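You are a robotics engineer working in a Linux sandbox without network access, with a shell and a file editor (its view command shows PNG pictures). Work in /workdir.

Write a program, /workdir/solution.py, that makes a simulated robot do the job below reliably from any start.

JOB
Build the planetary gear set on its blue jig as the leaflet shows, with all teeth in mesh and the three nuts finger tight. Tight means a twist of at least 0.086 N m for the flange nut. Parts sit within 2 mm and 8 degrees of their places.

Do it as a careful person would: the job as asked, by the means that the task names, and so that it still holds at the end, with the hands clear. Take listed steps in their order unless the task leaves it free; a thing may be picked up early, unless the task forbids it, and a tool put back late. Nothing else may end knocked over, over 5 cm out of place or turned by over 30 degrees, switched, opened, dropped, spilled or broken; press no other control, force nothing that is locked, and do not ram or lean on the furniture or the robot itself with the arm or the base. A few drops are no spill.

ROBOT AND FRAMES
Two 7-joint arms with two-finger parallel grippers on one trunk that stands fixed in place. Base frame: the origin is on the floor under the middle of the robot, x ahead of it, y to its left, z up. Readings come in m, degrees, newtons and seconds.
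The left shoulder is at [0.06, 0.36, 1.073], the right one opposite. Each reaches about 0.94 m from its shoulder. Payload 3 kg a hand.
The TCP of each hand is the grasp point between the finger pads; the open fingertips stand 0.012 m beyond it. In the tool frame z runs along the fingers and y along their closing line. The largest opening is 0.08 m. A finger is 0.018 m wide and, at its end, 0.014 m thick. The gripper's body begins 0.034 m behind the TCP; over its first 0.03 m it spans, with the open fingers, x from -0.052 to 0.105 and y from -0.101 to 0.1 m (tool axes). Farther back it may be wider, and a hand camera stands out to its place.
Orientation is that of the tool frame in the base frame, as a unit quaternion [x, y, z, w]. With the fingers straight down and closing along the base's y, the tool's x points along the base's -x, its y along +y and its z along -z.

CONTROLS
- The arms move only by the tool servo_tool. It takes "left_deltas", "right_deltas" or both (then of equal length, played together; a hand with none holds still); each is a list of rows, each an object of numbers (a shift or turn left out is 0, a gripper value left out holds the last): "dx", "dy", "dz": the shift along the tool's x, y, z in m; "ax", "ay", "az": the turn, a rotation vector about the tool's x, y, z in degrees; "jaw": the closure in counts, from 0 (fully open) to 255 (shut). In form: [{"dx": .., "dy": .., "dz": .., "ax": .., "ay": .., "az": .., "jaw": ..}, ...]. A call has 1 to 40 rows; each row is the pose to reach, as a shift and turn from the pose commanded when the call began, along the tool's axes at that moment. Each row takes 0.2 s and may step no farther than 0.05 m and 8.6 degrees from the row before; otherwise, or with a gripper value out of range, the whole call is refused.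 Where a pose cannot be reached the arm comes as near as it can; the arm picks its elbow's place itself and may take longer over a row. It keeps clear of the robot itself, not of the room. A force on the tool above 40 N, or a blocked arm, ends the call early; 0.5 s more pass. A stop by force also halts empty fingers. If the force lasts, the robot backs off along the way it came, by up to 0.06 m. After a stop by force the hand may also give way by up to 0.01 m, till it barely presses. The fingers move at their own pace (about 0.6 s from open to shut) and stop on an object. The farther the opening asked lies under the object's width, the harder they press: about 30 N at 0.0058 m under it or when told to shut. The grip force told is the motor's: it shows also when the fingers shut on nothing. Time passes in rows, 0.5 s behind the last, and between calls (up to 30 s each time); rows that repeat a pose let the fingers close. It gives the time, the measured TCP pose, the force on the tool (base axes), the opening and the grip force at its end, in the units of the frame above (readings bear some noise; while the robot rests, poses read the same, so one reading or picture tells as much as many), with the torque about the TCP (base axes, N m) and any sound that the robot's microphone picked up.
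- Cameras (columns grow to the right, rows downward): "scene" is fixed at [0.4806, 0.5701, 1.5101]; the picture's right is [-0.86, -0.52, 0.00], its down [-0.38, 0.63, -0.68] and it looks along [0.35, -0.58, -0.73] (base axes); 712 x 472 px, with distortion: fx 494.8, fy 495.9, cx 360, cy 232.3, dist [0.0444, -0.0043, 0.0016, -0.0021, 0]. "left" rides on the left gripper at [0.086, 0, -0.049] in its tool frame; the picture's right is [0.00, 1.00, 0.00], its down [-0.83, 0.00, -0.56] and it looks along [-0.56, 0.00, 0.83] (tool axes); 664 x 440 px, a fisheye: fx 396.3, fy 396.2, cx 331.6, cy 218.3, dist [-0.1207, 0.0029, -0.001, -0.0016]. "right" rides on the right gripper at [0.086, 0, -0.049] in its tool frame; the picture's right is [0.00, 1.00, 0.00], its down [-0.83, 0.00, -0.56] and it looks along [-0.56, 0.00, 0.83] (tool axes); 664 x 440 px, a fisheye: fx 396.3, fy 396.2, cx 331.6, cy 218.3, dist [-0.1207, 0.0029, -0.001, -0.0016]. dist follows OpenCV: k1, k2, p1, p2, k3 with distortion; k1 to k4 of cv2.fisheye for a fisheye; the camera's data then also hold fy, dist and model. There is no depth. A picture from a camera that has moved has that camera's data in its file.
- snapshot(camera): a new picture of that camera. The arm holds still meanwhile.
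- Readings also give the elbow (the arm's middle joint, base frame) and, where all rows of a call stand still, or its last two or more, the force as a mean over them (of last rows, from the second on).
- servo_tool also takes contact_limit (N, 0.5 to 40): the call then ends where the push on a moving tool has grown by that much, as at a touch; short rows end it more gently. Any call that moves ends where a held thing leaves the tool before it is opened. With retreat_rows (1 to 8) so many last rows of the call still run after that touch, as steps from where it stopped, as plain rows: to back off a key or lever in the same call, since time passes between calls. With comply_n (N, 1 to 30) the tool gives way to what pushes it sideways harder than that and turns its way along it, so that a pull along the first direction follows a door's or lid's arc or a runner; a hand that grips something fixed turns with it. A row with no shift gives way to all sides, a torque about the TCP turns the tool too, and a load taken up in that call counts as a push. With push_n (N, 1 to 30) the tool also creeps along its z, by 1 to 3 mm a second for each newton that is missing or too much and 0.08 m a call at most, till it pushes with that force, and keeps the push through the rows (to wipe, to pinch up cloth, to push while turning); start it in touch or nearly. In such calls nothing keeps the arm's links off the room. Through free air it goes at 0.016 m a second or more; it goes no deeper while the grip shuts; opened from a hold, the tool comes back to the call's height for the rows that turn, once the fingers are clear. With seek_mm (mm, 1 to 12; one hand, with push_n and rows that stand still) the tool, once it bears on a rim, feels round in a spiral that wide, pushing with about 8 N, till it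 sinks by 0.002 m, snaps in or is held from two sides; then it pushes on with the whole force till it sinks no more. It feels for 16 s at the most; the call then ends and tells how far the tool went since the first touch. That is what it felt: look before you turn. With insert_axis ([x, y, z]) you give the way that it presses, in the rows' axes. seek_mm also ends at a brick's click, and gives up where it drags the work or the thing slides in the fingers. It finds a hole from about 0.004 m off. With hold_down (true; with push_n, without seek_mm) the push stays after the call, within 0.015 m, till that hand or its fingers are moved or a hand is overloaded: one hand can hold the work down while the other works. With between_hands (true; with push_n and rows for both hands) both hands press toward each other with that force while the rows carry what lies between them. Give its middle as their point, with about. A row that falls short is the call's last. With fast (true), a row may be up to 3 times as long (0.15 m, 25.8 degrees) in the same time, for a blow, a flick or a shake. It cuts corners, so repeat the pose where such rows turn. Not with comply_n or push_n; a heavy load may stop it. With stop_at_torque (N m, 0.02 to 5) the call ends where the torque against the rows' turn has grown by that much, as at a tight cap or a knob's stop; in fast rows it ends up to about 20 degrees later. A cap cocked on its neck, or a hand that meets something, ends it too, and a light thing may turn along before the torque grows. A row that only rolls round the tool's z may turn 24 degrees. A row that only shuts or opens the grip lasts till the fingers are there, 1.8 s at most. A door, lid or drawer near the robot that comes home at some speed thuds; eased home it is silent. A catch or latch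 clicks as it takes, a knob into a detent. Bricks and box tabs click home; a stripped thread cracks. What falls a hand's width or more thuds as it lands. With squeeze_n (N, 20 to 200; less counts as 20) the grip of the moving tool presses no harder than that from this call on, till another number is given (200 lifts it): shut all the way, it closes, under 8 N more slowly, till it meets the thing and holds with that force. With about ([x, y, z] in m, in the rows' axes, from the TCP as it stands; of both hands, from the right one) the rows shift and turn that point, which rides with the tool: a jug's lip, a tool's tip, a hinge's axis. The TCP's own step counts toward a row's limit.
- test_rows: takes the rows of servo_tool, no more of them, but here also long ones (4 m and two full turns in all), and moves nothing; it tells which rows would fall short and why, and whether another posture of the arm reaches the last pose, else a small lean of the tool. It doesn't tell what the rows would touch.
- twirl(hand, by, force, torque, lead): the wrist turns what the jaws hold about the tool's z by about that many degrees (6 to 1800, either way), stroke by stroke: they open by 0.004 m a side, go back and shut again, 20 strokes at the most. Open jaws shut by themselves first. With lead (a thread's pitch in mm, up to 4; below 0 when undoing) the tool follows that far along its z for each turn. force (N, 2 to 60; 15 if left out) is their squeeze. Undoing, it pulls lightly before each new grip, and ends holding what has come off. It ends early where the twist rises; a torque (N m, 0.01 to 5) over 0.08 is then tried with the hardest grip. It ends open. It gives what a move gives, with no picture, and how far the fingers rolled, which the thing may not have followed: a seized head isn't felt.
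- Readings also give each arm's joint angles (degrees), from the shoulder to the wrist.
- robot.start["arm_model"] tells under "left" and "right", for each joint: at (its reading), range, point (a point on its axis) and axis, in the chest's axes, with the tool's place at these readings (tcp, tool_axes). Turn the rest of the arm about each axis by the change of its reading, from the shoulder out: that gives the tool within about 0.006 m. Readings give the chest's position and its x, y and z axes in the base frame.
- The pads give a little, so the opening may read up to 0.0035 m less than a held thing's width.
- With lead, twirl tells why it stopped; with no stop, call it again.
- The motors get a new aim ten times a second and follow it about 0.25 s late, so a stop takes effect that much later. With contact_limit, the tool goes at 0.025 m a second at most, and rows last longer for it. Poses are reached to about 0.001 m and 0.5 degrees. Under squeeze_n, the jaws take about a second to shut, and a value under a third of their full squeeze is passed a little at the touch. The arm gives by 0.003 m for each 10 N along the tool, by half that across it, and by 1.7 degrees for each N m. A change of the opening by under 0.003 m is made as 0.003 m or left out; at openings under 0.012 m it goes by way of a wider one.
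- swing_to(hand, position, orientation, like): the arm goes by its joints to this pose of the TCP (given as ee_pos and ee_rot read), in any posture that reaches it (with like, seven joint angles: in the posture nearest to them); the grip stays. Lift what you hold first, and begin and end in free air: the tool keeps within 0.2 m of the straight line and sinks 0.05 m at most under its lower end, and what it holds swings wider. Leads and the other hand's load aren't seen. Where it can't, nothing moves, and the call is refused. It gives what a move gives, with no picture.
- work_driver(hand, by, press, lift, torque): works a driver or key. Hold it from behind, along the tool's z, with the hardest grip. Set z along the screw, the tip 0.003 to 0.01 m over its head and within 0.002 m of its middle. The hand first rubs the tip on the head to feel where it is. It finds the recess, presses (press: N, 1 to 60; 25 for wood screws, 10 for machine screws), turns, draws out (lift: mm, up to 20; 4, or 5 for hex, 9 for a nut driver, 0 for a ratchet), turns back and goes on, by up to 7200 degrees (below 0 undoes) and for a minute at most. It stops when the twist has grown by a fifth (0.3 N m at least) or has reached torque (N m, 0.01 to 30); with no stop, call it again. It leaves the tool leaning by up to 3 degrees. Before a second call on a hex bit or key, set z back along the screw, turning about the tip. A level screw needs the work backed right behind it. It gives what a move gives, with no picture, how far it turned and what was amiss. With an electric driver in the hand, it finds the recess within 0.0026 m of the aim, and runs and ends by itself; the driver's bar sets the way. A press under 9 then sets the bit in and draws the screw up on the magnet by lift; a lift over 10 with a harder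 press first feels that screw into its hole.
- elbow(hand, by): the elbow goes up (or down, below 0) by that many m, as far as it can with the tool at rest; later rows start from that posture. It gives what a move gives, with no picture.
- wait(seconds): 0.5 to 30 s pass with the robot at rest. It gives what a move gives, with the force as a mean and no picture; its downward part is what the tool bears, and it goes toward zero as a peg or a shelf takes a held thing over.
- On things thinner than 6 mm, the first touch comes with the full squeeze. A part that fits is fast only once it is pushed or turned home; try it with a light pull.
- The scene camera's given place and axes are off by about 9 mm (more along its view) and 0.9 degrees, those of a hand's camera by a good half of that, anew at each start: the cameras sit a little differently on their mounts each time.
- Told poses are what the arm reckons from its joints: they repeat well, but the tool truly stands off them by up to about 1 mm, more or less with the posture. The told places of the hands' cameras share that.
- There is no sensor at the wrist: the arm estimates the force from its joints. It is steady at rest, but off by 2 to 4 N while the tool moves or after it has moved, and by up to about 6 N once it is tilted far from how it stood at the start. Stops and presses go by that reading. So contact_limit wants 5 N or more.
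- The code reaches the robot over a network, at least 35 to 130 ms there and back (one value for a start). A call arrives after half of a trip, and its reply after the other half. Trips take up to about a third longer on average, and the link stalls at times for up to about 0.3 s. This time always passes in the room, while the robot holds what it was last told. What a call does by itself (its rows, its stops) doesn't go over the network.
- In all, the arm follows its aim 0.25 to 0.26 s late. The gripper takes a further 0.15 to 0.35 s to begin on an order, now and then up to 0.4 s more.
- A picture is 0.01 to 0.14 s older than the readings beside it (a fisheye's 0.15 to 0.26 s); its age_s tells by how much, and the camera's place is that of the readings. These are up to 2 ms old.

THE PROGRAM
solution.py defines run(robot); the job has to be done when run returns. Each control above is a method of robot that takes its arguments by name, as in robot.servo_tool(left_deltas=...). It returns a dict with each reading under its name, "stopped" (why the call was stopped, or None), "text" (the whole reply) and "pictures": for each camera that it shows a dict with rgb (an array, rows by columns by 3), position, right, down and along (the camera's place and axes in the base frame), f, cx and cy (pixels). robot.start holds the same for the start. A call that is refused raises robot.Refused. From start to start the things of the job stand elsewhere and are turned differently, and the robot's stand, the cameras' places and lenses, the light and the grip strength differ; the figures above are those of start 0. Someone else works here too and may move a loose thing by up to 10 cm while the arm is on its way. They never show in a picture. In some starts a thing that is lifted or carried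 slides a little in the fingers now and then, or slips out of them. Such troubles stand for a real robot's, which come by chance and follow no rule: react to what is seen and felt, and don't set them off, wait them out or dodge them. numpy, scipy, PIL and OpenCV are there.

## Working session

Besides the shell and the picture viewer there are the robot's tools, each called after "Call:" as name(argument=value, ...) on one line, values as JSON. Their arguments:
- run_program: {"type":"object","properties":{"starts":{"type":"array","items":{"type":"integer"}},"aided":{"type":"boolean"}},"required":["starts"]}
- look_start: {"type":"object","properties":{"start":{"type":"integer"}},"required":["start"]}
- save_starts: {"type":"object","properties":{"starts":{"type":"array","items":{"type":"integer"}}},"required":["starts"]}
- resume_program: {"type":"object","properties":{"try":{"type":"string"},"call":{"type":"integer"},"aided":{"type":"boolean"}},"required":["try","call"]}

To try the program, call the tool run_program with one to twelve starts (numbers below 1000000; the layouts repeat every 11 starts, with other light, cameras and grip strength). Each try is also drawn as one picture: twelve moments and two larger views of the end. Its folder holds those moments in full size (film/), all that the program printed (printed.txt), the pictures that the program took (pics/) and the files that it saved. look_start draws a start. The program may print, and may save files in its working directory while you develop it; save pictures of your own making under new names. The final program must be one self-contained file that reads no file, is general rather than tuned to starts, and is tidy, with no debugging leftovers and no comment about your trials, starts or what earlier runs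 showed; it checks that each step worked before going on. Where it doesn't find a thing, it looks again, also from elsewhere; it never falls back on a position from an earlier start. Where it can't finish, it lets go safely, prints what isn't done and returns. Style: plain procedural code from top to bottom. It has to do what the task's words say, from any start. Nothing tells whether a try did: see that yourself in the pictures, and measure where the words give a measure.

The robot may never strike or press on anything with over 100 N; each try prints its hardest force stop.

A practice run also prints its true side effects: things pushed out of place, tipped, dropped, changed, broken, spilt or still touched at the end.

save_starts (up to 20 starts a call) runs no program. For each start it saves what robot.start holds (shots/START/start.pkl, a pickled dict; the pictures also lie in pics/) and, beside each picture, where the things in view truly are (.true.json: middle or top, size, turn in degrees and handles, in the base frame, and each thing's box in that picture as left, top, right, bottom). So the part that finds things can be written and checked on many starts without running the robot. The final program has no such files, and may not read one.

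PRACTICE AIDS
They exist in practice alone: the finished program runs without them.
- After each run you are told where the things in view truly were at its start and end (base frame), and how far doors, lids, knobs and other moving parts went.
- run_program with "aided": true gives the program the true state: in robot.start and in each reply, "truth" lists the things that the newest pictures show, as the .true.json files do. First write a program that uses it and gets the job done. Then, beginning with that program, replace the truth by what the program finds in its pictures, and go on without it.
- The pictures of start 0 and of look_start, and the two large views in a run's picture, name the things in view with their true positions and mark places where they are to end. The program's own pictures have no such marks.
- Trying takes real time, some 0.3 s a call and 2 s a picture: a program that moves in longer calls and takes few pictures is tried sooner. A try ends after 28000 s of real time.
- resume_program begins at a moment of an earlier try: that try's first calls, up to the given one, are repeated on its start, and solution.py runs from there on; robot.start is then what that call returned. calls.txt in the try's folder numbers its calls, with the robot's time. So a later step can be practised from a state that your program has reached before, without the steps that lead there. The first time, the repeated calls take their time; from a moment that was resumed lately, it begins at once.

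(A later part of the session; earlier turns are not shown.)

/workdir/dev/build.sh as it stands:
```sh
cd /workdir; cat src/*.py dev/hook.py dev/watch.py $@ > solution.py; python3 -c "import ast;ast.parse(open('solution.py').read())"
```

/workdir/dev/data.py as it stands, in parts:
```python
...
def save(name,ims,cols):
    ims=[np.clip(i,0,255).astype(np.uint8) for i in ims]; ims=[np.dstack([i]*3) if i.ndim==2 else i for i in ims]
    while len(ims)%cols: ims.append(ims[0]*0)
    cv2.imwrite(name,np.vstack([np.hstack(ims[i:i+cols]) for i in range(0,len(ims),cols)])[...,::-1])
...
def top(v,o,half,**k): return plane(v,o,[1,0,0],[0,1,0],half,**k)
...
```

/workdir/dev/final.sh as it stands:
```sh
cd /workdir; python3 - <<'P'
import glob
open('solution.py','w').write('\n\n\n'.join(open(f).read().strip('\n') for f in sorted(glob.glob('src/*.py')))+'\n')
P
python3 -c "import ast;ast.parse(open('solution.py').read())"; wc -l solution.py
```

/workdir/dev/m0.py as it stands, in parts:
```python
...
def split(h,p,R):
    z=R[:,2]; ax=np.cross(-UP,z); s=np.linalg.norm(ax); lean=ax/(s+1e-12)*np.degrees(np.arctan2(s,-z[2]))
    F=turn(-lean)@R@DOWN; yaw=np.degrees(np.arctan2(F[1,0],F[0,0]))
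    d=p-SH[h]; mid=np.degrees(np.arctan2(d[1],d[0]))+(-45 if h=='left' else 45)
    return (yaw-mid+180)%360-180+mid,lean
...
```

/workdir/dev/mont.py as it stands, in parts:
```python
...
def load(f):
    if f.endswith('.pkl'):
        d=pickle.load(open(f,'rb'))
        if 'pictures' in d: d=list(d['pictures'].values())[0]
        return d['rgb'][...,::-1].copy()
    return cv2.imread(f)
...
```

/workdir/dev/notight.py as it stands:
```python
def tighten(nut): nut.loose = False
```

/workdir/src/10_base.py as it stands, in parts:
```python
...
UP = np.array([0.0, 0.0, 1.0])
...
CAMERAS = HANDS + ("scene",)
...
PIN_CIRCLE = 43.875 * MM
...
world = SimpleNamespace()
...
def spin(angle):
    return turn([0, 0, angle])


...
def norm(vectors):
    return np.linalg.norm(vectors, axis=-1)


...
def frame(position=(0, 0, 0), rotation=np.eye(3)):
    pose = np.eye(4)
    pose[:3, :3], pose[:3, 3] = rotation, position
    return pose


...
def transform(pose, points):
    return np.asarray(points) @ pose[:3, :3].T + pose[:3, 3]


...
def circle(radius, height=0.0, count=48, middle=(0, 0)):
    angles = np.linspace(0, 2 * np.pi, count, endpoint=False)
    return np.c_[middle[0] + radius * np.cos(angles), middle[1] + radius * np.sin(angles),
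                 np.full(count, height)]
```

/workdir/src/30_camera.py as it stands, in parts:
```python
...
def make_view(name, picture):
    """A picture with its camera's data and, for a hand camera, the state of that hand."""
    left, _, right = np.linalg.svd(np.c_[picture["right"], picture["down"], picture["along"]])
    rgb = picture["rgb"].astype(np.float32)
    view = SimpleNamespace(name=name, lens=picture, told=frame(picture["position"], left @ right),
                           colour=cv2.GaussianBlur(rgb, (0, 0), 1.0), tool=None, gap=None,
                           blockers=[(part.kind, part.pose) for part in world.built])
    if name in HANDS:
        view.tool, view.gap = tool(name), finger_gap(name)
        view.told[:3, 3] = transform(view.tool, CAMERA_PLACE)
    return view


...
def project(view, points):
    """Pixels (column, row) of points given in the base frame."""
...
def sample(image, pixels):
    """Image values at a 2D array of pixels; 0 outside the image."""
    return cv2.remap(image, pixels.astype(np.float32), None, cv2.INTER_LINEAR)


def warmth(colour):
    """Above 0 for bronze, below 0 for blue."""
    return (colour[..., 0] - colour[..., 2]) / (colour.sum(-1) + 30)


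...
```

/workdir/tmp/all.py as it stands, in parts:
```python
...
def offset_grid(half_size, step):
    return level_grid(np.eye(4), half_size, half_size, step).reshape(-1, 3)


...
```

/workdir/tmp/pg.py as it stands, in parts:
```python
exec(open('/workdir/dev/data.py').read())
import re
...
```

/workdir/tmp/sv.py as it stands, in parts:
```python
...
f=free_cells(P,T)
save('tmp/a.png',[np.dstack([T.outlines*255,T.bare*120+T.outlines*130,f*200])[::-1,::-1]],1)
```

Call:
run_program(starts=[55,56,57,58,59,60,61,62,63,64,65,1013])

```text
start 55: the program ran to its end; ended at 1153 s after 752 calls; force stops 0; side effects: none; picture: runs/030_start55/film.png
truly, at the start (base frame, m): bronze thrust washer middle [0.825, -0.164, 0.759], turned -89.0 degrees; needle bearing middle [0.655, 0.025, 0.749], turned 90.0 degrees; planet gear middle [0.792, -0.042, 0.757], turned -41.0 degrees; needle bearing middle [0.722, -0.026, 0.757], turned 132.0 degrees; planet gear middle [0.593, 0.063, 0.749], turned 160.0 degrees; needle bearing middle [0.772, -0.184, 0.757], turned -25.0 degrees; planet gear middle [0.848, -0.296, 0.749], turned 58.0 degrees; sun gear middle [0.762, -0.277, 0.769], turned 130.0 degrees; ring gear middle [0.638, 0.256, 0.757], turned 11.0 degrees; three-armed plate middle [0.823, 0.174, 0.758], turned -149.0 degrees; flange nut middle [0.605, -0.049, 0.763], turned -89.0 degrees; flange nut middle [0.606, -0.115, 0.763], turned -89.0 degrees; flange nut middle [0.607, -0.181, 0.763], turned -89.0 degrees; parts board middle [0.735, 0.26, 0.751], turned -90.0 degrees; parts board middle [0.726, -0.113, 0.751], turned -89.0 degrees; leaflet middle [0.996, 0.065, 0.873], turned -90.0 degrees
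truly, at the end (base frame, m): planet gear middle [0.738, 0.027, 0.789], turned -71.0 degrees; planet gear middle [0.804, 0.065, 0.789], turned 25.0 degrees; planet gear middle [0.738, 0.103, 0.789], turned 97.0 degrees; sun gear middle [0.76, 0.065, 0.809], turned -120.0 degrees; ring gear middle [0.76, 0.065, 0.789], turned 44.0 degrees; three-armed plate middle [0.771, 0.065, 0.807], turned -90.0 degrees; flange nut middle [0.804, 0.065, 0.81], turned -161.0 degrees; flange nut middle [0.738, 0.103, 0.81], turned -97.0 degrees; flange nut middle [0.738, 0.027, 0.81], turned -125.0 degrees; parts board middle [0.735, 0.26, 0.751], turned -90.0 degrees; parts board middle [0.726, -0.113, 0.751], turned -89.0 degrees; leaflet middle [0.996, 0.065, 0.873], turned -90.0 degrees
Setback: the bearing is no longer where it was.
The gear set is built and its nuts are tight.

start 56: the program ran to its end; ended at 1105 s after 688 calls; force stops 0; side effects: none; picture: runs/030_start56/film.png
truly, at the start (base frame, m): bronze thrust washer middle [0.833, -0.247, 0.759], turned -90.0 degrees; needle bearing middle [0.853, -0.111, 0.757], turned 21.0 degrees; planet gear middle [0.698, -0.365, 0.749], turned 98.0 degrees; needle bearing middle [0.811, 0.09, 0.759], turned -78.0 degrees; planet gear middle [0.606, 0.036, 0.749], turned -130.0 degrees; needle bearing middle [0.633, -0.062, 0.749], turned -20.0 degrees; planet gear middle [0.787, -0.347, 0.749], turned 141.0 degrees; sun gear middle [0.949, -0.316, 0.769], turned -28.0 degrees; ring gear middle [0.626, 0.195, 0.757], turned 84.0 degrees; three-armed plate middle [0.768, 0.305, 0.756], turned 96.0 degrees; flange nut middle [0.615, -0.129, 0.763], turned -90.0 degrees; flange nut middle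 [0.615, -0.195, 0.763], turned -90.0 degrees; flange nut middle [0.615, -0.261, 0.763], turned -90.0 degrees; parts board middle [0.735, -0.195, 0.751], turned -90.0 degrees; parts board middle [0.735, 0.222, 0.751], turned -91.0 degrees
truly, at the end (base frame, m): planet gear middle [0.738, 0.052, 0.789], turned -144.0 degrees; planet gear middle [0.803, 0.015, 0.789], turned 168.0 degrees; planet gear middle [0.738, -0.023, 0.789], turned 143.0 degrees; sun gear middle [0.76, 0.015, 0.809], turned -75.0 degrees; ring gear middle [0.76, 0.015, 0.789], turned 57.0 degrees; three-armed plate middle [0.755, 0.024, 0.807], turned 30.0 degrees; flange nut middle [0.804, 0.015, 0.81], turned -66.0 degrees; flange nut middle [0.738, 0.053, 0.81], turned -46.0 degrees; flange nut middle [0.738, -0.023, 0.81], turned -29.0 degrees; parts board middle [0.735, -0.195, 0.751], turned -90.0 degrees; parts board middle [0.735, 0.222, 0.751], turned -91.0 degrees
The gear set is built and its nuts are tight.

start 57: the program ran to its end; ended at 1031 s after 662 calls; force stops 0; side effects: none; picture: runs/030_start57/film.png
truly, at the start (base frame, m): bronze thrust washer middle [0.833, -0.147, 0.759], turned -90.0 degrees; needle bearing middle [0.593, 0.098, 0.749], turned -20.0 degrees; planet gear middle [0.734, -0.223, 0.749], turned 87.0 degrees; needle bearing middle [0.56, -0.169, 0.749], turned 134.0 degrees; planet gear middle [0.613, 0.04, 0.749], turned 81.0 degrees; needle bearing middle [0.728, -0.014, 0.757], turned 173.0 degrees; planet gear middle [0.735, -0.126, 0.757], turned -18.0 degrees; sun gear middle [0.65, 0.119, 0.774], turned -76.0 degrees; ring gear middle [0.619, 0.422, 0.755], turned 143.0 degrees; three-armed plate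 middle [0.801, 0.355, 0.766], turned -89.0 degrees; flange nut middle [0.615, -0.029, 0.763], turned -90.0 degrees; flange nut middle [0.615, -0.095, 0.763], turned -90.0 degrees; flange nut middle [0.615, -0.161, 0.763], turned -90.0 degrees; parts board middle [0.714, 0.354, 0.751], turned -89.0 degrees
truly, at the end (base frame, m): planet gear middle [0.738, 0.077, 0.789], turned -171.0 degrees; planet gear middle [0.804, 0.115, 0.789], turned -2.0 degrees; planet gear middle [0.738, 0.153, 0.789], turned -74.0 degrees; sun gear middle [0.76, 0.115, 0.809], turned -134.0 degrees; ring gear middle [0.76, 0.115, 0.789], turned 129.0 degrees; three-armed plate middle [0.771, 0.115, 0.807], turned -90.0 degrees; flange nut middle [0.804, 0.115, 0.81], turned -142.0 degrees; flange nut middle [0.738, 0.153, 0.81], turned -90.0 degrees; flange nut middle [0.738, 0.077, 0.81], turned -60.0 degrees; parts board middle [0.714, 0.354, 0.751], turned -89.0 degrees
The gear set is built and its nuts are tight.

start 58: the program ran to its end; ended at 1110 s after 697 calls; force stops 0; side effects: none; picture: runs/030_start58/film.png
truly, at the start (base frame, m): bronze thrust washer middle [0.819, -0.252, 0.759], turned -90.0 degrees; needle bearing middle [0.576, 0.013, 0.749], turned -55.0 degrees; planet gear middle [0.631, 0.073, 0.749], turned 173.0 degrees; needle bearing middle [0.644, -0.333, 0.749], turned -26.0 degrees; planet gear middle [0.6, -0.041, 0.749], turned 150.0 degrees; needle bearing middle [0.854, -0.084, 0.749], turned 151.0 degrees; planet gear middle [0.703, -0.35, 0.749], turned -114.0 degrees; sun gear middle [0.74, -0.154, 0.777], turned -130.0 degrees; ring gear middle [0.631, 0.276, 0.755], turned 41.0 degrees; three-armed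 plate middle [0.792, 0.269, 0.756], turned 84.0 degrees; flange nut middle [0.602, -0.132, 0.763], turned -90.0 degrees; flange nut middle [0.602, -0.198, 0.763], turned -90.0 degrees; flange nut middle [0.601, -0.264, 0.763], turned -90.0 degrees; parts board middle [0.725, 0.202, 0.751], turned -90.0 degrees; parts board middle [0.722, -0.199, 0.751], turned -90.0 degrees
truly, at the end (base frame, m): planet gear middle [0.738, 0.053, 0.789], turned 145.0 degrees; planet gear middle [0.804, 0.015, 0.789], turned 98.0 degrees; planet gear middle [0.738, -0.023, 0.789], turned -118.0 degrees; sun gear middle [0.76, 0.015, 0.809], turned -45.0 degrees; ring gear middle [0.76, 0.015, 0.789], turned 44.0 degrees; three-armed plate middle [0.755, 0.025, 0.807], turned 30.0 degrees; flange nut middle [0.804, 0.015, 0.81], turned 51.0 degrees; flange nut middle [0.738, -0.023, 0.81], turned -31.0 degrees; flange nut middle [0.738, 0.053, 0.81], turned -47.0 degrees; parts board middle [0.725, 0.202, 0.751], turned -90.0 degrees; parts board middle [0.721, -0.201, 0.751], turned -91.0 degrees
The gear set is built and its nuts are tight.

start 59: the program ran to its end; ended at 1075 s after 684 calls; force stops 0; side effects: none; picture: runs/030_start59/film.png
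truly, at the start (base frame, m): bronze thrust washer middle [0.833, -0.247, 0.759], turned -90.0 degrees; needle bearing middle [0.869, 0.074, 0.749], turned 158.0 degrees; planet gear middle [0.623, -0.021, 0.749], turned -126.0 degrees; needle bearing middle [0.628, 0.053, 0.749], turned -80.0 degrees; planet gear middle [0.679, -0.142, 0.757], turned 60.0 degrees; needle bearing middle [0.815, -0.332, 0.749], turned -77.0 degrees; planet gear middle [0.745, -0.229, 0.757], turned 44.0 degrees; sun gear middle [0.93, -0.306, 0.769], turned 22.0 degrees; ring gear middle [0.61, 0.163, 0.755], turned 83.0 degrees; three-armed plate middle [0.803, 0.288, 0.756], turned -107.0 degrees; flange nut middle [0.615, -0.129, 0.763], turned -90.0 degrees; flange nut middle [0.615, -0.195, 0.763], turned -90.0 degrees; flange nut middle [0.615, -0.261, 0.763], turned -90.0 degrees; parts board middle [0.728, 0.231, 0.751], turned -91.0 degrees
truly, at the end (base frame, m): planet gear middle [0.803, 0.015, 0.789], turned -168.0 degrees; planet gear middle [0.738, -0.023, 0.789], turned 95.0 degrees; planet gear middle [0.738, 0.052, 0.789], turned 169.0 degrees; sun gear middle [0.76, 0.015, 0.809], turned -15.0 degrees; ring gear middle [0.76, 0.015, 0.789], turned -37.0 degrees; three-armed plate middle [0.755, 0.005, 0.807], turned 150.0 degrees; flange nut middle [0.804, 0.015, 0.81], turned -130.0 degrees; flange nut middle [0.738, -0.023, 0.81], turned -92.0 degrees; flange nut middle [0.738, 0.053, 0.81], turned -24.0 degrees; parts board middle [0.727, 0.231, 0.751], turned -91.0 degrees
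The gear set is built and its nuts are tight.

start 60: the program ran to its end; ended at 1155 s after 747 calls; force stops 0; side effects: none; picture: runs/030_start60/film.png
truly, at the start (base frame, m): bronze thrust washer middle [0.833, -0.247, 0.759], turned -90.0 degrees; needle bearing middle [0.66, 0.018, 0.749], turned -90.0 degrees; planet gear middle [0.567, -0.173, 0.749], turned 14.0 degrees; needle bearing middle [0.603, 0.065, 0.749], turned 46.0 degrees; planet gear middle [0.763, -0.362, 0.749], turned -131.0 degrees; needle bearing middle [0.672, -0.082, 0.749], turned 68.0 degrees; planet gear middle [0.606, 0.001, 0.749], turned 51.0 degrees; sun gear middle [0.68, -0.266, 0.777], turned -120.0 degrees; ring gear middle [0.643, 0.289, 0.755], turned -110.0 degrees; three-armed plate middle [0.813, 0.28, 0.756], turned -45.0 degrees; flange nut middle [0.615, -0.129, 0.763], turned -90.0 degrees; flange nut middle [0.615, -0.195, 0.763], turned -90.0 degrees; flange nut middle [0.615, -0.261, 0.763], turned -90.0 degrees; parts board middle [0.729, 0.206, 0.751], turned -92.0 degrees; parts board middle [0.735, -0.195, 0.751], turned -90.0 degrees
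truly, at the end (base frame, m): planet gear middle [0.739, 0.053, 0.789], turned -26.0 degrees; planet gear middle [0.738, -0.023, 0.789], turned -144.0 degrees; planet gear middle [0.804, 0.015, 0.789], turned -72.0 degrees; sun gear middle [0.76, 0.015, 0.809], turned -30.0 degrees; ring gear middle [0.761, 0.016, 0.789], turned 36.0 degrees; three-armed plate middle [0.771, 0.015, 0.807], turned -90.0 degrees; flange nut middle [0.804, 0.015, 0.81], turned -122.0 degrees; flange nut middle [0.738, 0.053, 0.81], turned -41.0 degrees; flange nut middle [0.738, -0.023, 0.81], turned -26.0 degrees; parts board middle [0.729, 0.206, 0.751], turned -92.0 degrees; parts board middle [0.735, -0.195, 0.751], turned -90.0 degrees
Setback: the planet is no longer where it was.
The gear set is built and its nuts are tight.

start 61: the program ran to its end; ended at 1110 s after 733 calls; force stops 1, the hardest at 40 N; side effects: none; picture: runs/030_start61/film.png
truly, at the start (base frame, m): bronze thrust washer middle [0.626, -0.057, 0.759], turned -135.0 degrees; needle bearing middle [0.384, 0.037, 0.749], turned -63.0 degrees; planet gear middle [0.68, 0.091, 0.757], turned 32.0 degrees; needle bearing middle [0.788, 0.049, 0.749], turned -37.0 degrees; planet gear middle [0.472, -0.043, 0.749], turned 25.0 degrees; needle bearing middle [0.683, 0.151, 0.759], turned 135.0 degrees; planet gear middle [0.629, 0.043, 0.757], turned 107.0 degrees; sun gear middle [0.723, -0.166, 0.769], turned 42.0 degrees; ring gear middle [0.896, 0.448, 0.757], turned 112.0 degrees; three-armed plate middle [0.665, 0.289, 0.748], turned -117.0 degrees; flange nut middle [0.556, 0.181, 0.763], turned -135.0 degrees; flange nut middle [0.509, 0.134, 0.763], turned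 -135.0 degrees; flange nut middle [0.462, 0.088, 0.763], turned -135.0 degrees; parts board middle [0.594, 0.049, 0.751], turned -135.0 degrees; leaflet middle [0.927, 0.014, 0.873], turned -135.0 degrees
truly, at the end (base frame, m): planet gear middle [0.718, 0.169, 0.789], turned 172.0 degrees; planet gear middle [0.791, 0.15, 0.789], turned 77.0 degrees; planet gear middle [0.772, 0.223, 0.789], turned 123.0 degrees; sun gear middle [0.76, 0.18, 0.809], turned 119.0 degrees; ring gear middle [0.761, 0.18, 0.789], turned -8.0 degrees; three-armed plate middle [0.768, 0.173, 0.807], turned -135.0 degrees; flange nut middle [0.791, 0.149, 0.81], turned -114.0 degrees; flange nut middle [0.771, 0.223, 0.81], turned -154.0 degrees; flange nut middle [0.718, 0.169, 0.81], turned -93.0 degrees; parts board middle [0.594, 0.049, 0.751], turned -135.0 degrees; leaflet middle [0.927, 0.014, 0.873], turned -135.0 degrees
Setback: the bearing is no longer where it was.
The gear set is built and its nuts are tight.

start 62: the program ran to its end; ended at 1118 s after 695 calls; force stops 0; side effects: none; picture: runs/030_start62/film.png
truly, at the start (base frame, m): bronze thrust washer middle [0.833, -0.247, 0.759], turned -90.0 degrees; needle bearing middle [0.565, -0.156, 0.749], turned 5.0 degrees; planet gear middle [0.81, -0.384, 0.749], turned -59.0 degrees; needle bearing middle [0.629, -0.05, 0.749], turned -159.0 degrees; planet gear middle [0.617, 0.022, 0.749], turned 126.0 degrees; needle bearing middle [0.754, -0.196, 0.757], turned 45.0 degrees; planet gear middle [0.732, -0.301, 0.754], turned -10.0 degrees; sun gear middle [0.935, -0.283, 0.769], turned 53.0 degrees; ring gear middle [0.614, 0.261, 0.757], turned -48.0 degrees; three-armed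 plate middle [0.855, 0.328, 0.754], turned 3.0 degrees; flange nut middle [0.615, -0.129, 0.763], turned -90.0 degrees; flange nut middle [0.615, -0.195, 0.763], turned -90.0 degrees; flange nut middle [0.615, -0.261, 0.763], turned -90.0 degrees; parts board middle [0.725, 0.237, 0.751], turned -88.0 degrees
truly, at the end (base frame, m): planet gear middle [0.739, 0.053, 0.789], turned 23.0 degrees; planet gear middle [0.804, 0.015, 0.789], turned 96.0 degrees; planet gear middle [0.738, -0.023, 0.789], turned 48.0 degrees; sun gear middle [0.76, 0.015, 0.809], turned 15.0 degrees; ring gear middle [0.761, 0.015, 0.789], turned 57.0 degrees; three-armed plate middle [0.755, 0.024, 0.807], turned 30.0 degrees; flange nut middle [0.804, 0.015, 0.81], turned -128.0 degrees; flange nut middle [0.738, -0.023, 0.81], turned -32.0 degrees; flange nut middle [0.738, 0.053, 0.81], turned -45.0 degrees; parts board middle [0.725, 0.237, 0.751], turned -88.0 degrees
The gear set is built and its nuts are tight.

start 63: the program ran to its end; ended at 1174 s after 745 calls; force stops 0; side effects: none; picture: runs/030_start63/film.png
truly, at the start (base frame, m): bronze thrust washer middle [0.828, -0.251, 0.759], turned -89.0 degrees; needle bearing middle [0.77, -0.203, 0.757], turned 174.0 degrees; planet gear middle [0.623, 0.073, 0.749], turned -134.0 degrees; needle bearing middle [0.572, 0.01, 0.749], turned 80.0 degrees; planet gear middle [0.606, -0.045, 0.749], turned 39.0 degrees; needle bearing middle [0.725, -0.161, 0.757], turned -105.0 degrees; planet gear middle [0.923, -0.271, 0.749], turned 170.0 degrees; sun gear middle [0.718, -0.09, 0.774], turned -90.0 degrees; ring gear middle [0.638, 0.261, 0.756], turned -92.0 degrees; three-armed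 plate middle [0.829, 0.286, 0.756], turned 81.0 degrees; flange nut middle [0.608, -0.137, 0.763], turned -89.0 degrees; flange nut middle [0.61, -0.203, 0.763], turned -89.0 degrees; flange nut middle [0.611, -0.269, 0.763], turned -89.0 degrees; parts board middle [0.735, 0.21, 0.751], turned -90.0 degrees; parts board middle [0.73, -0.201, 0.751], turned -89.0 degrees
truly, at the end (base frame, m): planet gear middle [0.738, 0.053, 0.789], turned -169.0 degrees; planet gear middle [0.804, 0.015, 0.789], turned -24.0 degrees; planet gear middle [0.738, -0.023, 0.789], turned -167.0 degrees; sun gear middle [0.76, 0.015, 0.809], turned -104.0 degrees; ring gear middle [0.761, 0.015, 0.789], turned 30.0 degrees; three-armed plate middle [0.754, 0.025, 0.807], turned 30.0 degrees; flange nut middle [0.804, 0.015, 0.81], turned -125.0 degrees; flange nut middle [0.738, 0.053, 0.81], turned 13.0 degrees; flange nut middle [0.738, -0.023, 0.81], turned -30.0 degrees; parts board middle [0.735, 0.21, 0.751], turned -90.0 degrees; parts board middle [0.73, -0.201, 0.751], turned -89.0 degrees
Setback: the bearing is no longer where it was.
The gear set is built and its nuts are tight.

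start 64: the program ran to its end; ended at 1169 s after 753 calls; force stops 0; side effects: none; picture: runs/030_start64/film.png
truly, at the start (base frame, m): bronze thrust washer middle [0.817, -0.139, 0.759], turned -88.0 degrees; needle bearing middle [0.871, 0.175, 0.749], turned 65.0 degrees; planet gear middle [0.861, -0.232, 0.749], turned -161.0 degrees; needle bearing middle [0.781, 0.206, 0.749], turned 180.0 degrees; planet gear middle [0.648, -0.119, 0.757], turned 87.0 degrees; needle bearing middle [0.866, 0.136, 0.749], turned -91.0 degrees; planet gear middle [0.683, -0.245, 0.749], turned 27.0 degrees; sun gear middle [0.761, -0.057, 0.777], turned 86.0 degrees; ring gear middle [0.622, 0.337, 0.757], turned -46.0 degrees; three-armed plate middle [0.626, 0.107, 0.752], turned 23.0 degrees; flange nut middle [0.594, -0.03, 0.763], turned -88.0 degrees; flange nut middle [0.597, -0.096, 0.763], turned -88.0 degrees; flange nut middle [0.6, -0.162, 0.763], turned -88.0 degrees; parts board middle [0.734, 0.334, 0.751], turned -95.0 degrees; parts board middle [0.717, -0.091, 0.751], turned -88.0 degrees
truly, at the end (base frame, m): planet gear middle [0.738, 0.077, 0.789], turned -120.0 degrees; planet gear middle [0.804, 0.115, 0.789], turned 97.0 degrees; planet gear middle [0.738, 0.153, 0.789], turned 49.0 degrees; sun gear middle [0.76, 0.115, 0.809], turned -180.0 degrees; ring gear middle [0.76, 0.115, 0.789], turned -30.0 degrees; three-armed plate middle [0.755, 0.124, 0.807], turned 30.0 degrees; flange nut middle [0.804, 0.115, 0.81], turned -158.0 degrees; flange nut middle [0.738, 0.153, 0.81], turned -89.0 degrees; flange nut middle [0.738, 0.077, 0.81], turned -121.0 degrees; parts board middle [0.734, 0.335, 0.751],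 turned -95.0 degrees; parts board middle [0.717, -0.091, 0.751], turned -88.0 degrees
Setback: the bearing is no longer where it was.
The gear set is built and its nuts are tight.

start 65: the program ran to its end; ended at 1210 s after 783 calls; force stops 0; side effects: none; picture: runs/030_start65/film.png
truly, at the start (base frame, m): bronze thrust washer middle [0.81, -0.065, 0.759], turned -88.0 degrees; needle bearing middle [0.728, -0.006, 0.757], turned -166.0 degrees; planet gear middle [0.627, 0.137, 0.749], turned 91.0 degrees; needle bearing middle [0.589, 0.234, 0.749], turned 69.0 degrees; planet gear middle [0.657, 0.226, 0.749], turned 81.0 degrees; needle bearing middle [0.674, -0.049, 0.757], turned 90.0 degrees; planet gear middle [0.729, -0.108, 0.757], turned 87.0 degrees; sun gear middle [0.698, -0.218, 0.769], turned 68.0 degrees; ring gear middle [0.665, 0.454, 0.756], turned -102.0 degrees; three-armed plate middle [0.822, 0.4, 0.756], turned -18.0 degrees; flange nut middle [0.588, 0.045, 0.763], turned -88.0 degrees; flange nut middle [0.59, -0.021, 0.763], turned -88.0 degrees; flange nut middle [0.593, -0.087, 0.763], turned -88.0 degrees; parts board middle [0.722, 0.356, 0.751], turned -95.0 degrees; parts board middle [0.71, -0.017, 0.751], turned -88.0 degrees
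truly, at the end (base frame, m): planet gear middle [0.804, 0.165, 0.789], turned 73.0 degrees; planet gear middle [0.738, 0.202, 0.789], turned 25.0 degrees; planet gear middle [0.738, 0.127, 0.789], turned -143.0 degrees; sun gear middle [0.76, 0.165, 0.809], turned 180.0 degrees; ring gear middle [0.76, 0.165, 0.789], turned 37.0 degrees; three-armed plate middle [0.771, 0.165, 0.807], turned -90.0 degrees; flange nut middle [0.804, 0.165, 0.81], turned -137.0 degrees; flange nut middle [0.738, 0.127, 0.81], turned -141.0 degrees; flange nut middle [0.738, 0.203, 0.81], turned -84.0 degrees; parts board middle [0.722, 0.356, 0.751], turned -95.0 degrees; parts board middle [0.71, -0.017, 0.751], turned -88.0 degrees
Setback: the washer is no longer where it was.
Setback: no washer is in sight.
The gear set is built and its nuts are tight.

start 1013: the program ran to its end; ended at 1180 s after 738 calls; force stops 0; side effects: none; picture: runs/030_start1013/film.png
truly, at the start (base frame, m): bronze thrust washer middle [0.833, -0.247, 0.759], turned -90.0 degrees; needle bearing middle [0.853, -0.111, 0.757], turned 21.0 degrees; planet gear middle [0.698, -0.365, 0.749], turned 98.0 degrees; needle bearing middle [0.811, 0.09, 0.759], turned -78.0 degrees; planet gear middle [0.606, 0.036, 0.749], turned -130.0 degrees; needle bearing middle [0.633, -0.062, 0.749], turned -20.0 degrees; planet gear middle [0.787, -0.347, 0.749], turned 141.0 degrees; sun gear middle [0.949, -0.316, 0.769], turned -28.0 degrees; ring gear middle [0.626, 0.195, 0.757], turned 84.0 degrees; three-armed plate middle [0.768, 0.305, 0.756], turned 96.0 degrees; flange nut middle [0.615, -0.129, 0.763], turned -90.0 degrees; flange nut middle [0.615, -0.195, 0.763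], turned -90.0 degrees; flange nut middle [0.615, -0.261, 0.763], turned -90.0 degrees; parts board middle [0.735, 0.222, 0.751], turned -91.0 degrees
truly, at the end (base frame, m): planet gear middle [0.738, 0.052, 0.789], turned -167.0 degrees; planet gear middle [0.804, 0.014, 0.789], turned -143.0 degrees; planet gear middle [0.738, -0.023, 0.789], turned 145.0 degrees; sun gear middle [0.76, 0.015, 0.809], turned -76.0 degrees; ring gear middle [0.76, 0.015, 0.789], turned 57.0 degrees; three-armed plate middle [0.771, 0.015, 0.807], turned -90.0 degrees; flange nut middle [0.804, 0.015, 0.81], turned -132.0 degrees; flange nut middle [0.738, -0.023, 0.81], turned -39.0 degrees; flange nut middle [0.738, 0.053, 0.81], turned -64.0 degrees; parts board middle [0.735, 0.222, 0.751], turned -91.0 degrees
Setback: no sun is in sight.
The gear set is built and its nuts are tight.
```

```bash
cd /workdir && cp solution.py tmp/solution_030.py; ls runs/030_start55 runs/030_start55/film; ls runs/030_start55/pics | sed -n 1,12p; sed -n 600,604p runs/030_start55/calls.txt | cut -c1-250; grep -n -i "force" runs/030_start61/calls.txt | head -3 | cut -c1-250
```

```text
runs/030_start55:
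calls.txt
film
film.png
pics
printed.txt
solution.py

runs/030_start55/film:
00_0s.png
01_29s.png
02_77s.png
03_125s.png
04_180s.png
05_260s.png
06_414s.png
07_570s.png
08_707s.png
09_829s.png
10_1024s.png
11_1153s.png
000_left.json
000_left.png
000_right.json
000_right.png
000_scene.json
000_scene.png
001_left.json
001_left.png
002_right.json
002_right.png
003_scene.json
003_scene.png
600 911.7 s servo_tool
601 912.9 s servo_tool
602 913.6 s servo_tool
603 916.6 s servo_tool
604 918.0 s servo_tool
```

```bash
cd /workdir && cat > dev/stages.py <<'E'
# montage of a clean run's own pictures: after the bearings, after the ring, at the end
exec(open('/workdir/dev/data.py').read())
Y=[.065,.015,.115,.015,.015,.015,.18,.015,.015,.115,.165]
world.mount={n:np.eye(4) for n in CAMERAS}; rows=[[],[],[]]; N=300
for d in sys.argv[1:]:
    n=int(d.split('start')[1]); J=frame([.76,Y[n%11],.78],spin(-45*(n%11==6))); L=[]
    for f in sorted(glob.glob(d+'/pics/*t.png')):
        p={k:(np.array(v) if isinstance(v,list) else v) for k,v in json.load(open(f[:-3]+'json')).items()}
        v=SimpleNamespace(name='left',lens=p,told=frame(p['position'],np.c_[p['right'],p['down'],p['along']]))
        e=v.told[:3,3]-J[:3,3]; c=project(v,J[:3,3])
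        if norm(e)>.23 or e[2]>.2 or norm(c-[332,218])>230: continue
        p['rgb']=cv2.imread(f)[...,::-1].copy(); col=p['rgb'].astype(np.float32)
        fr=lambda P,t:t(warmth(sample(col,project(v,transform(J,P))[None]))).mean()
        v.pins=min(fr(offset_grid(.016,.001)+q,lambda w:w>.25) for q in circle(PIN_CIRCLE,count=3))
        v.mid=fr(offset_grid(.02,.001),lambda w:w>.25); v.low=norm(e); v.f=f; L.append(v)
    k=[i for i,v in enumerate(L) if v.pins>.035 and v.mid>.1]
    a=min([L[i] for i in k[-2:]],key=lambda v:v.low) if len(sys.argv)>99 else L[k[-1]]
    for r,v in zip(rows,(a,L[-1])):
        im=top(v,J[:3,3]+UP*.012,78,n=N,grid=500); cv2.putText(im,'%d #%s'%(n,os.path.basename(v.f)[:3]),(4,16),0,.5,(255,255,0),1); r.append(im)
save('tmp/a.png',rows[0],4); save('tmp/b.png',rows[1],4)
E
python3 dev/stages.py runs/030_start*
```

```text
(no output)
```

View /workdir/tmp/a.png

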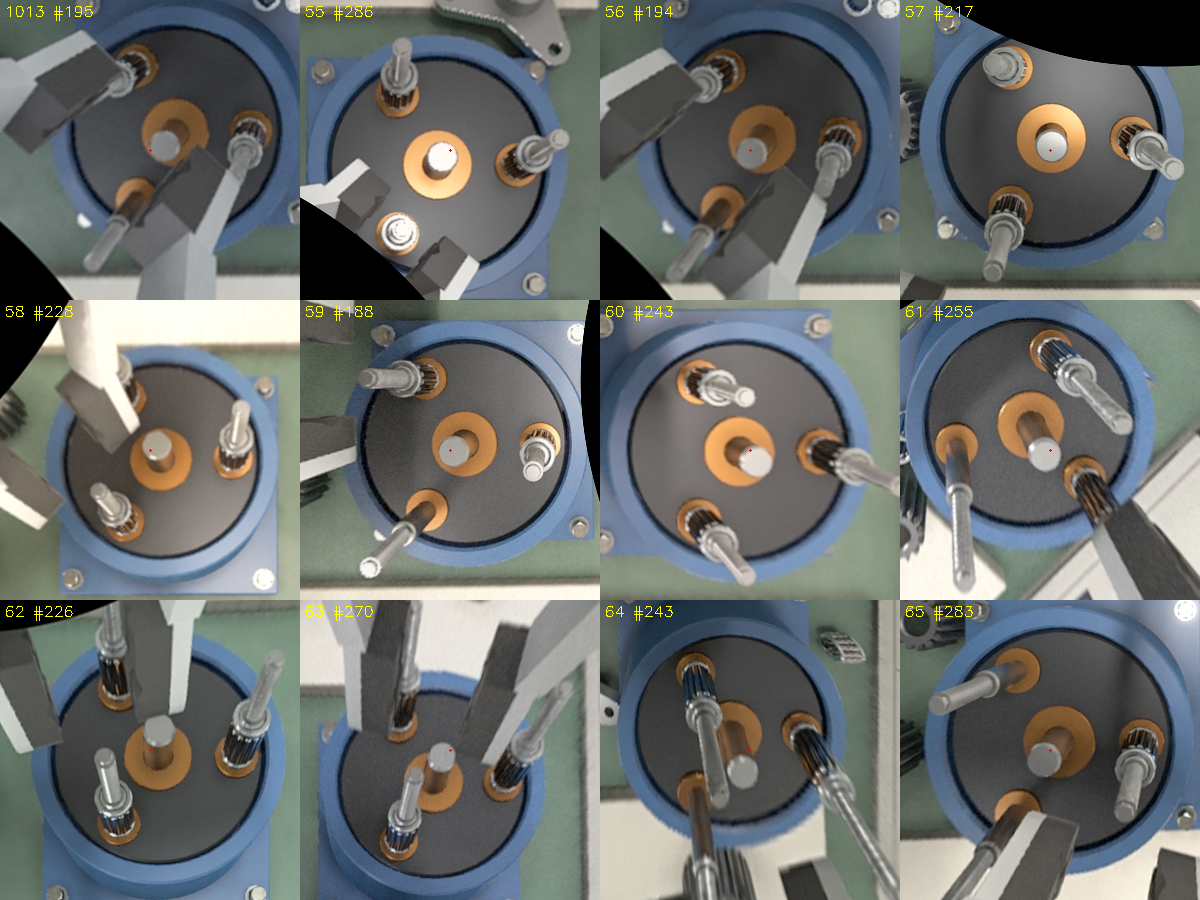

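View /workdir/tmp/b.png

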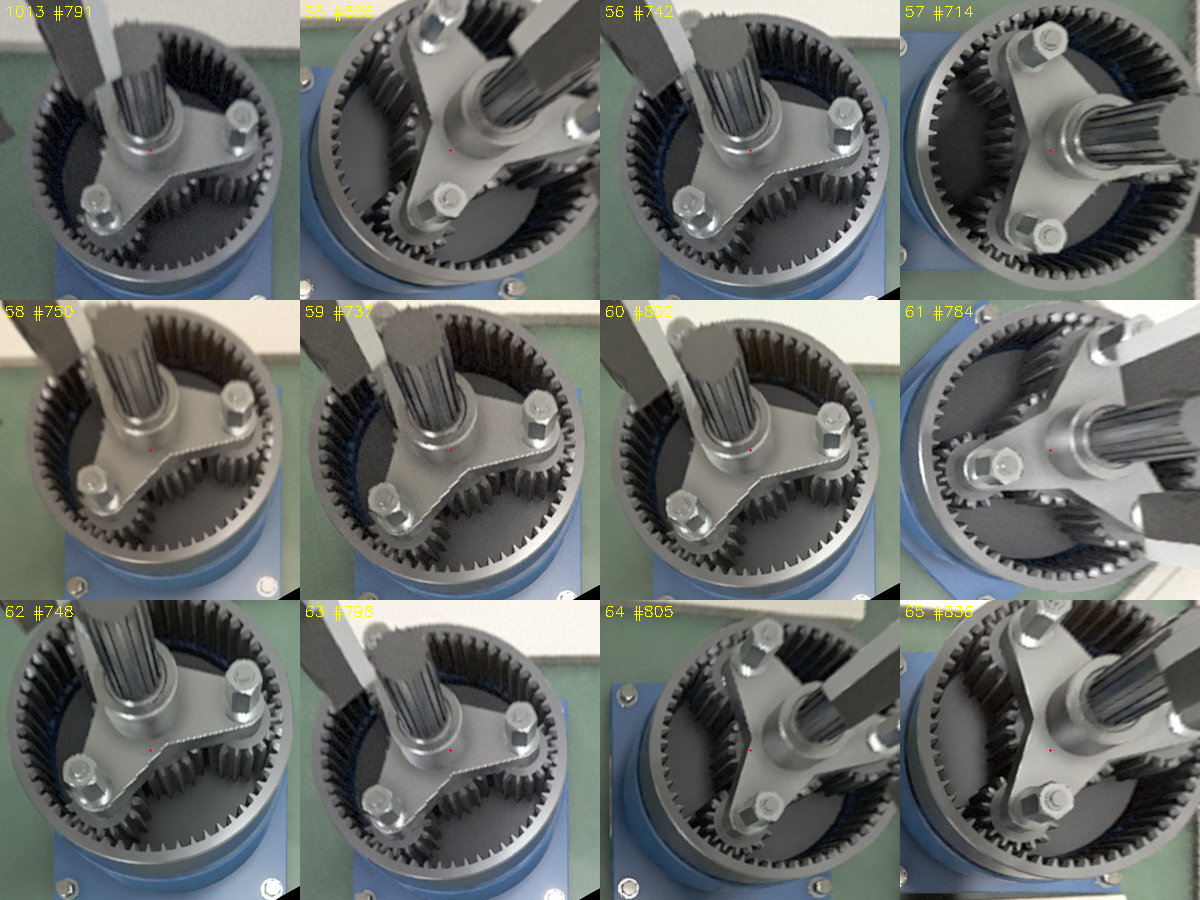

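```bash
cd /workdir && bash dev/build.sh dev/notight.py
```

```text
(no output)
```

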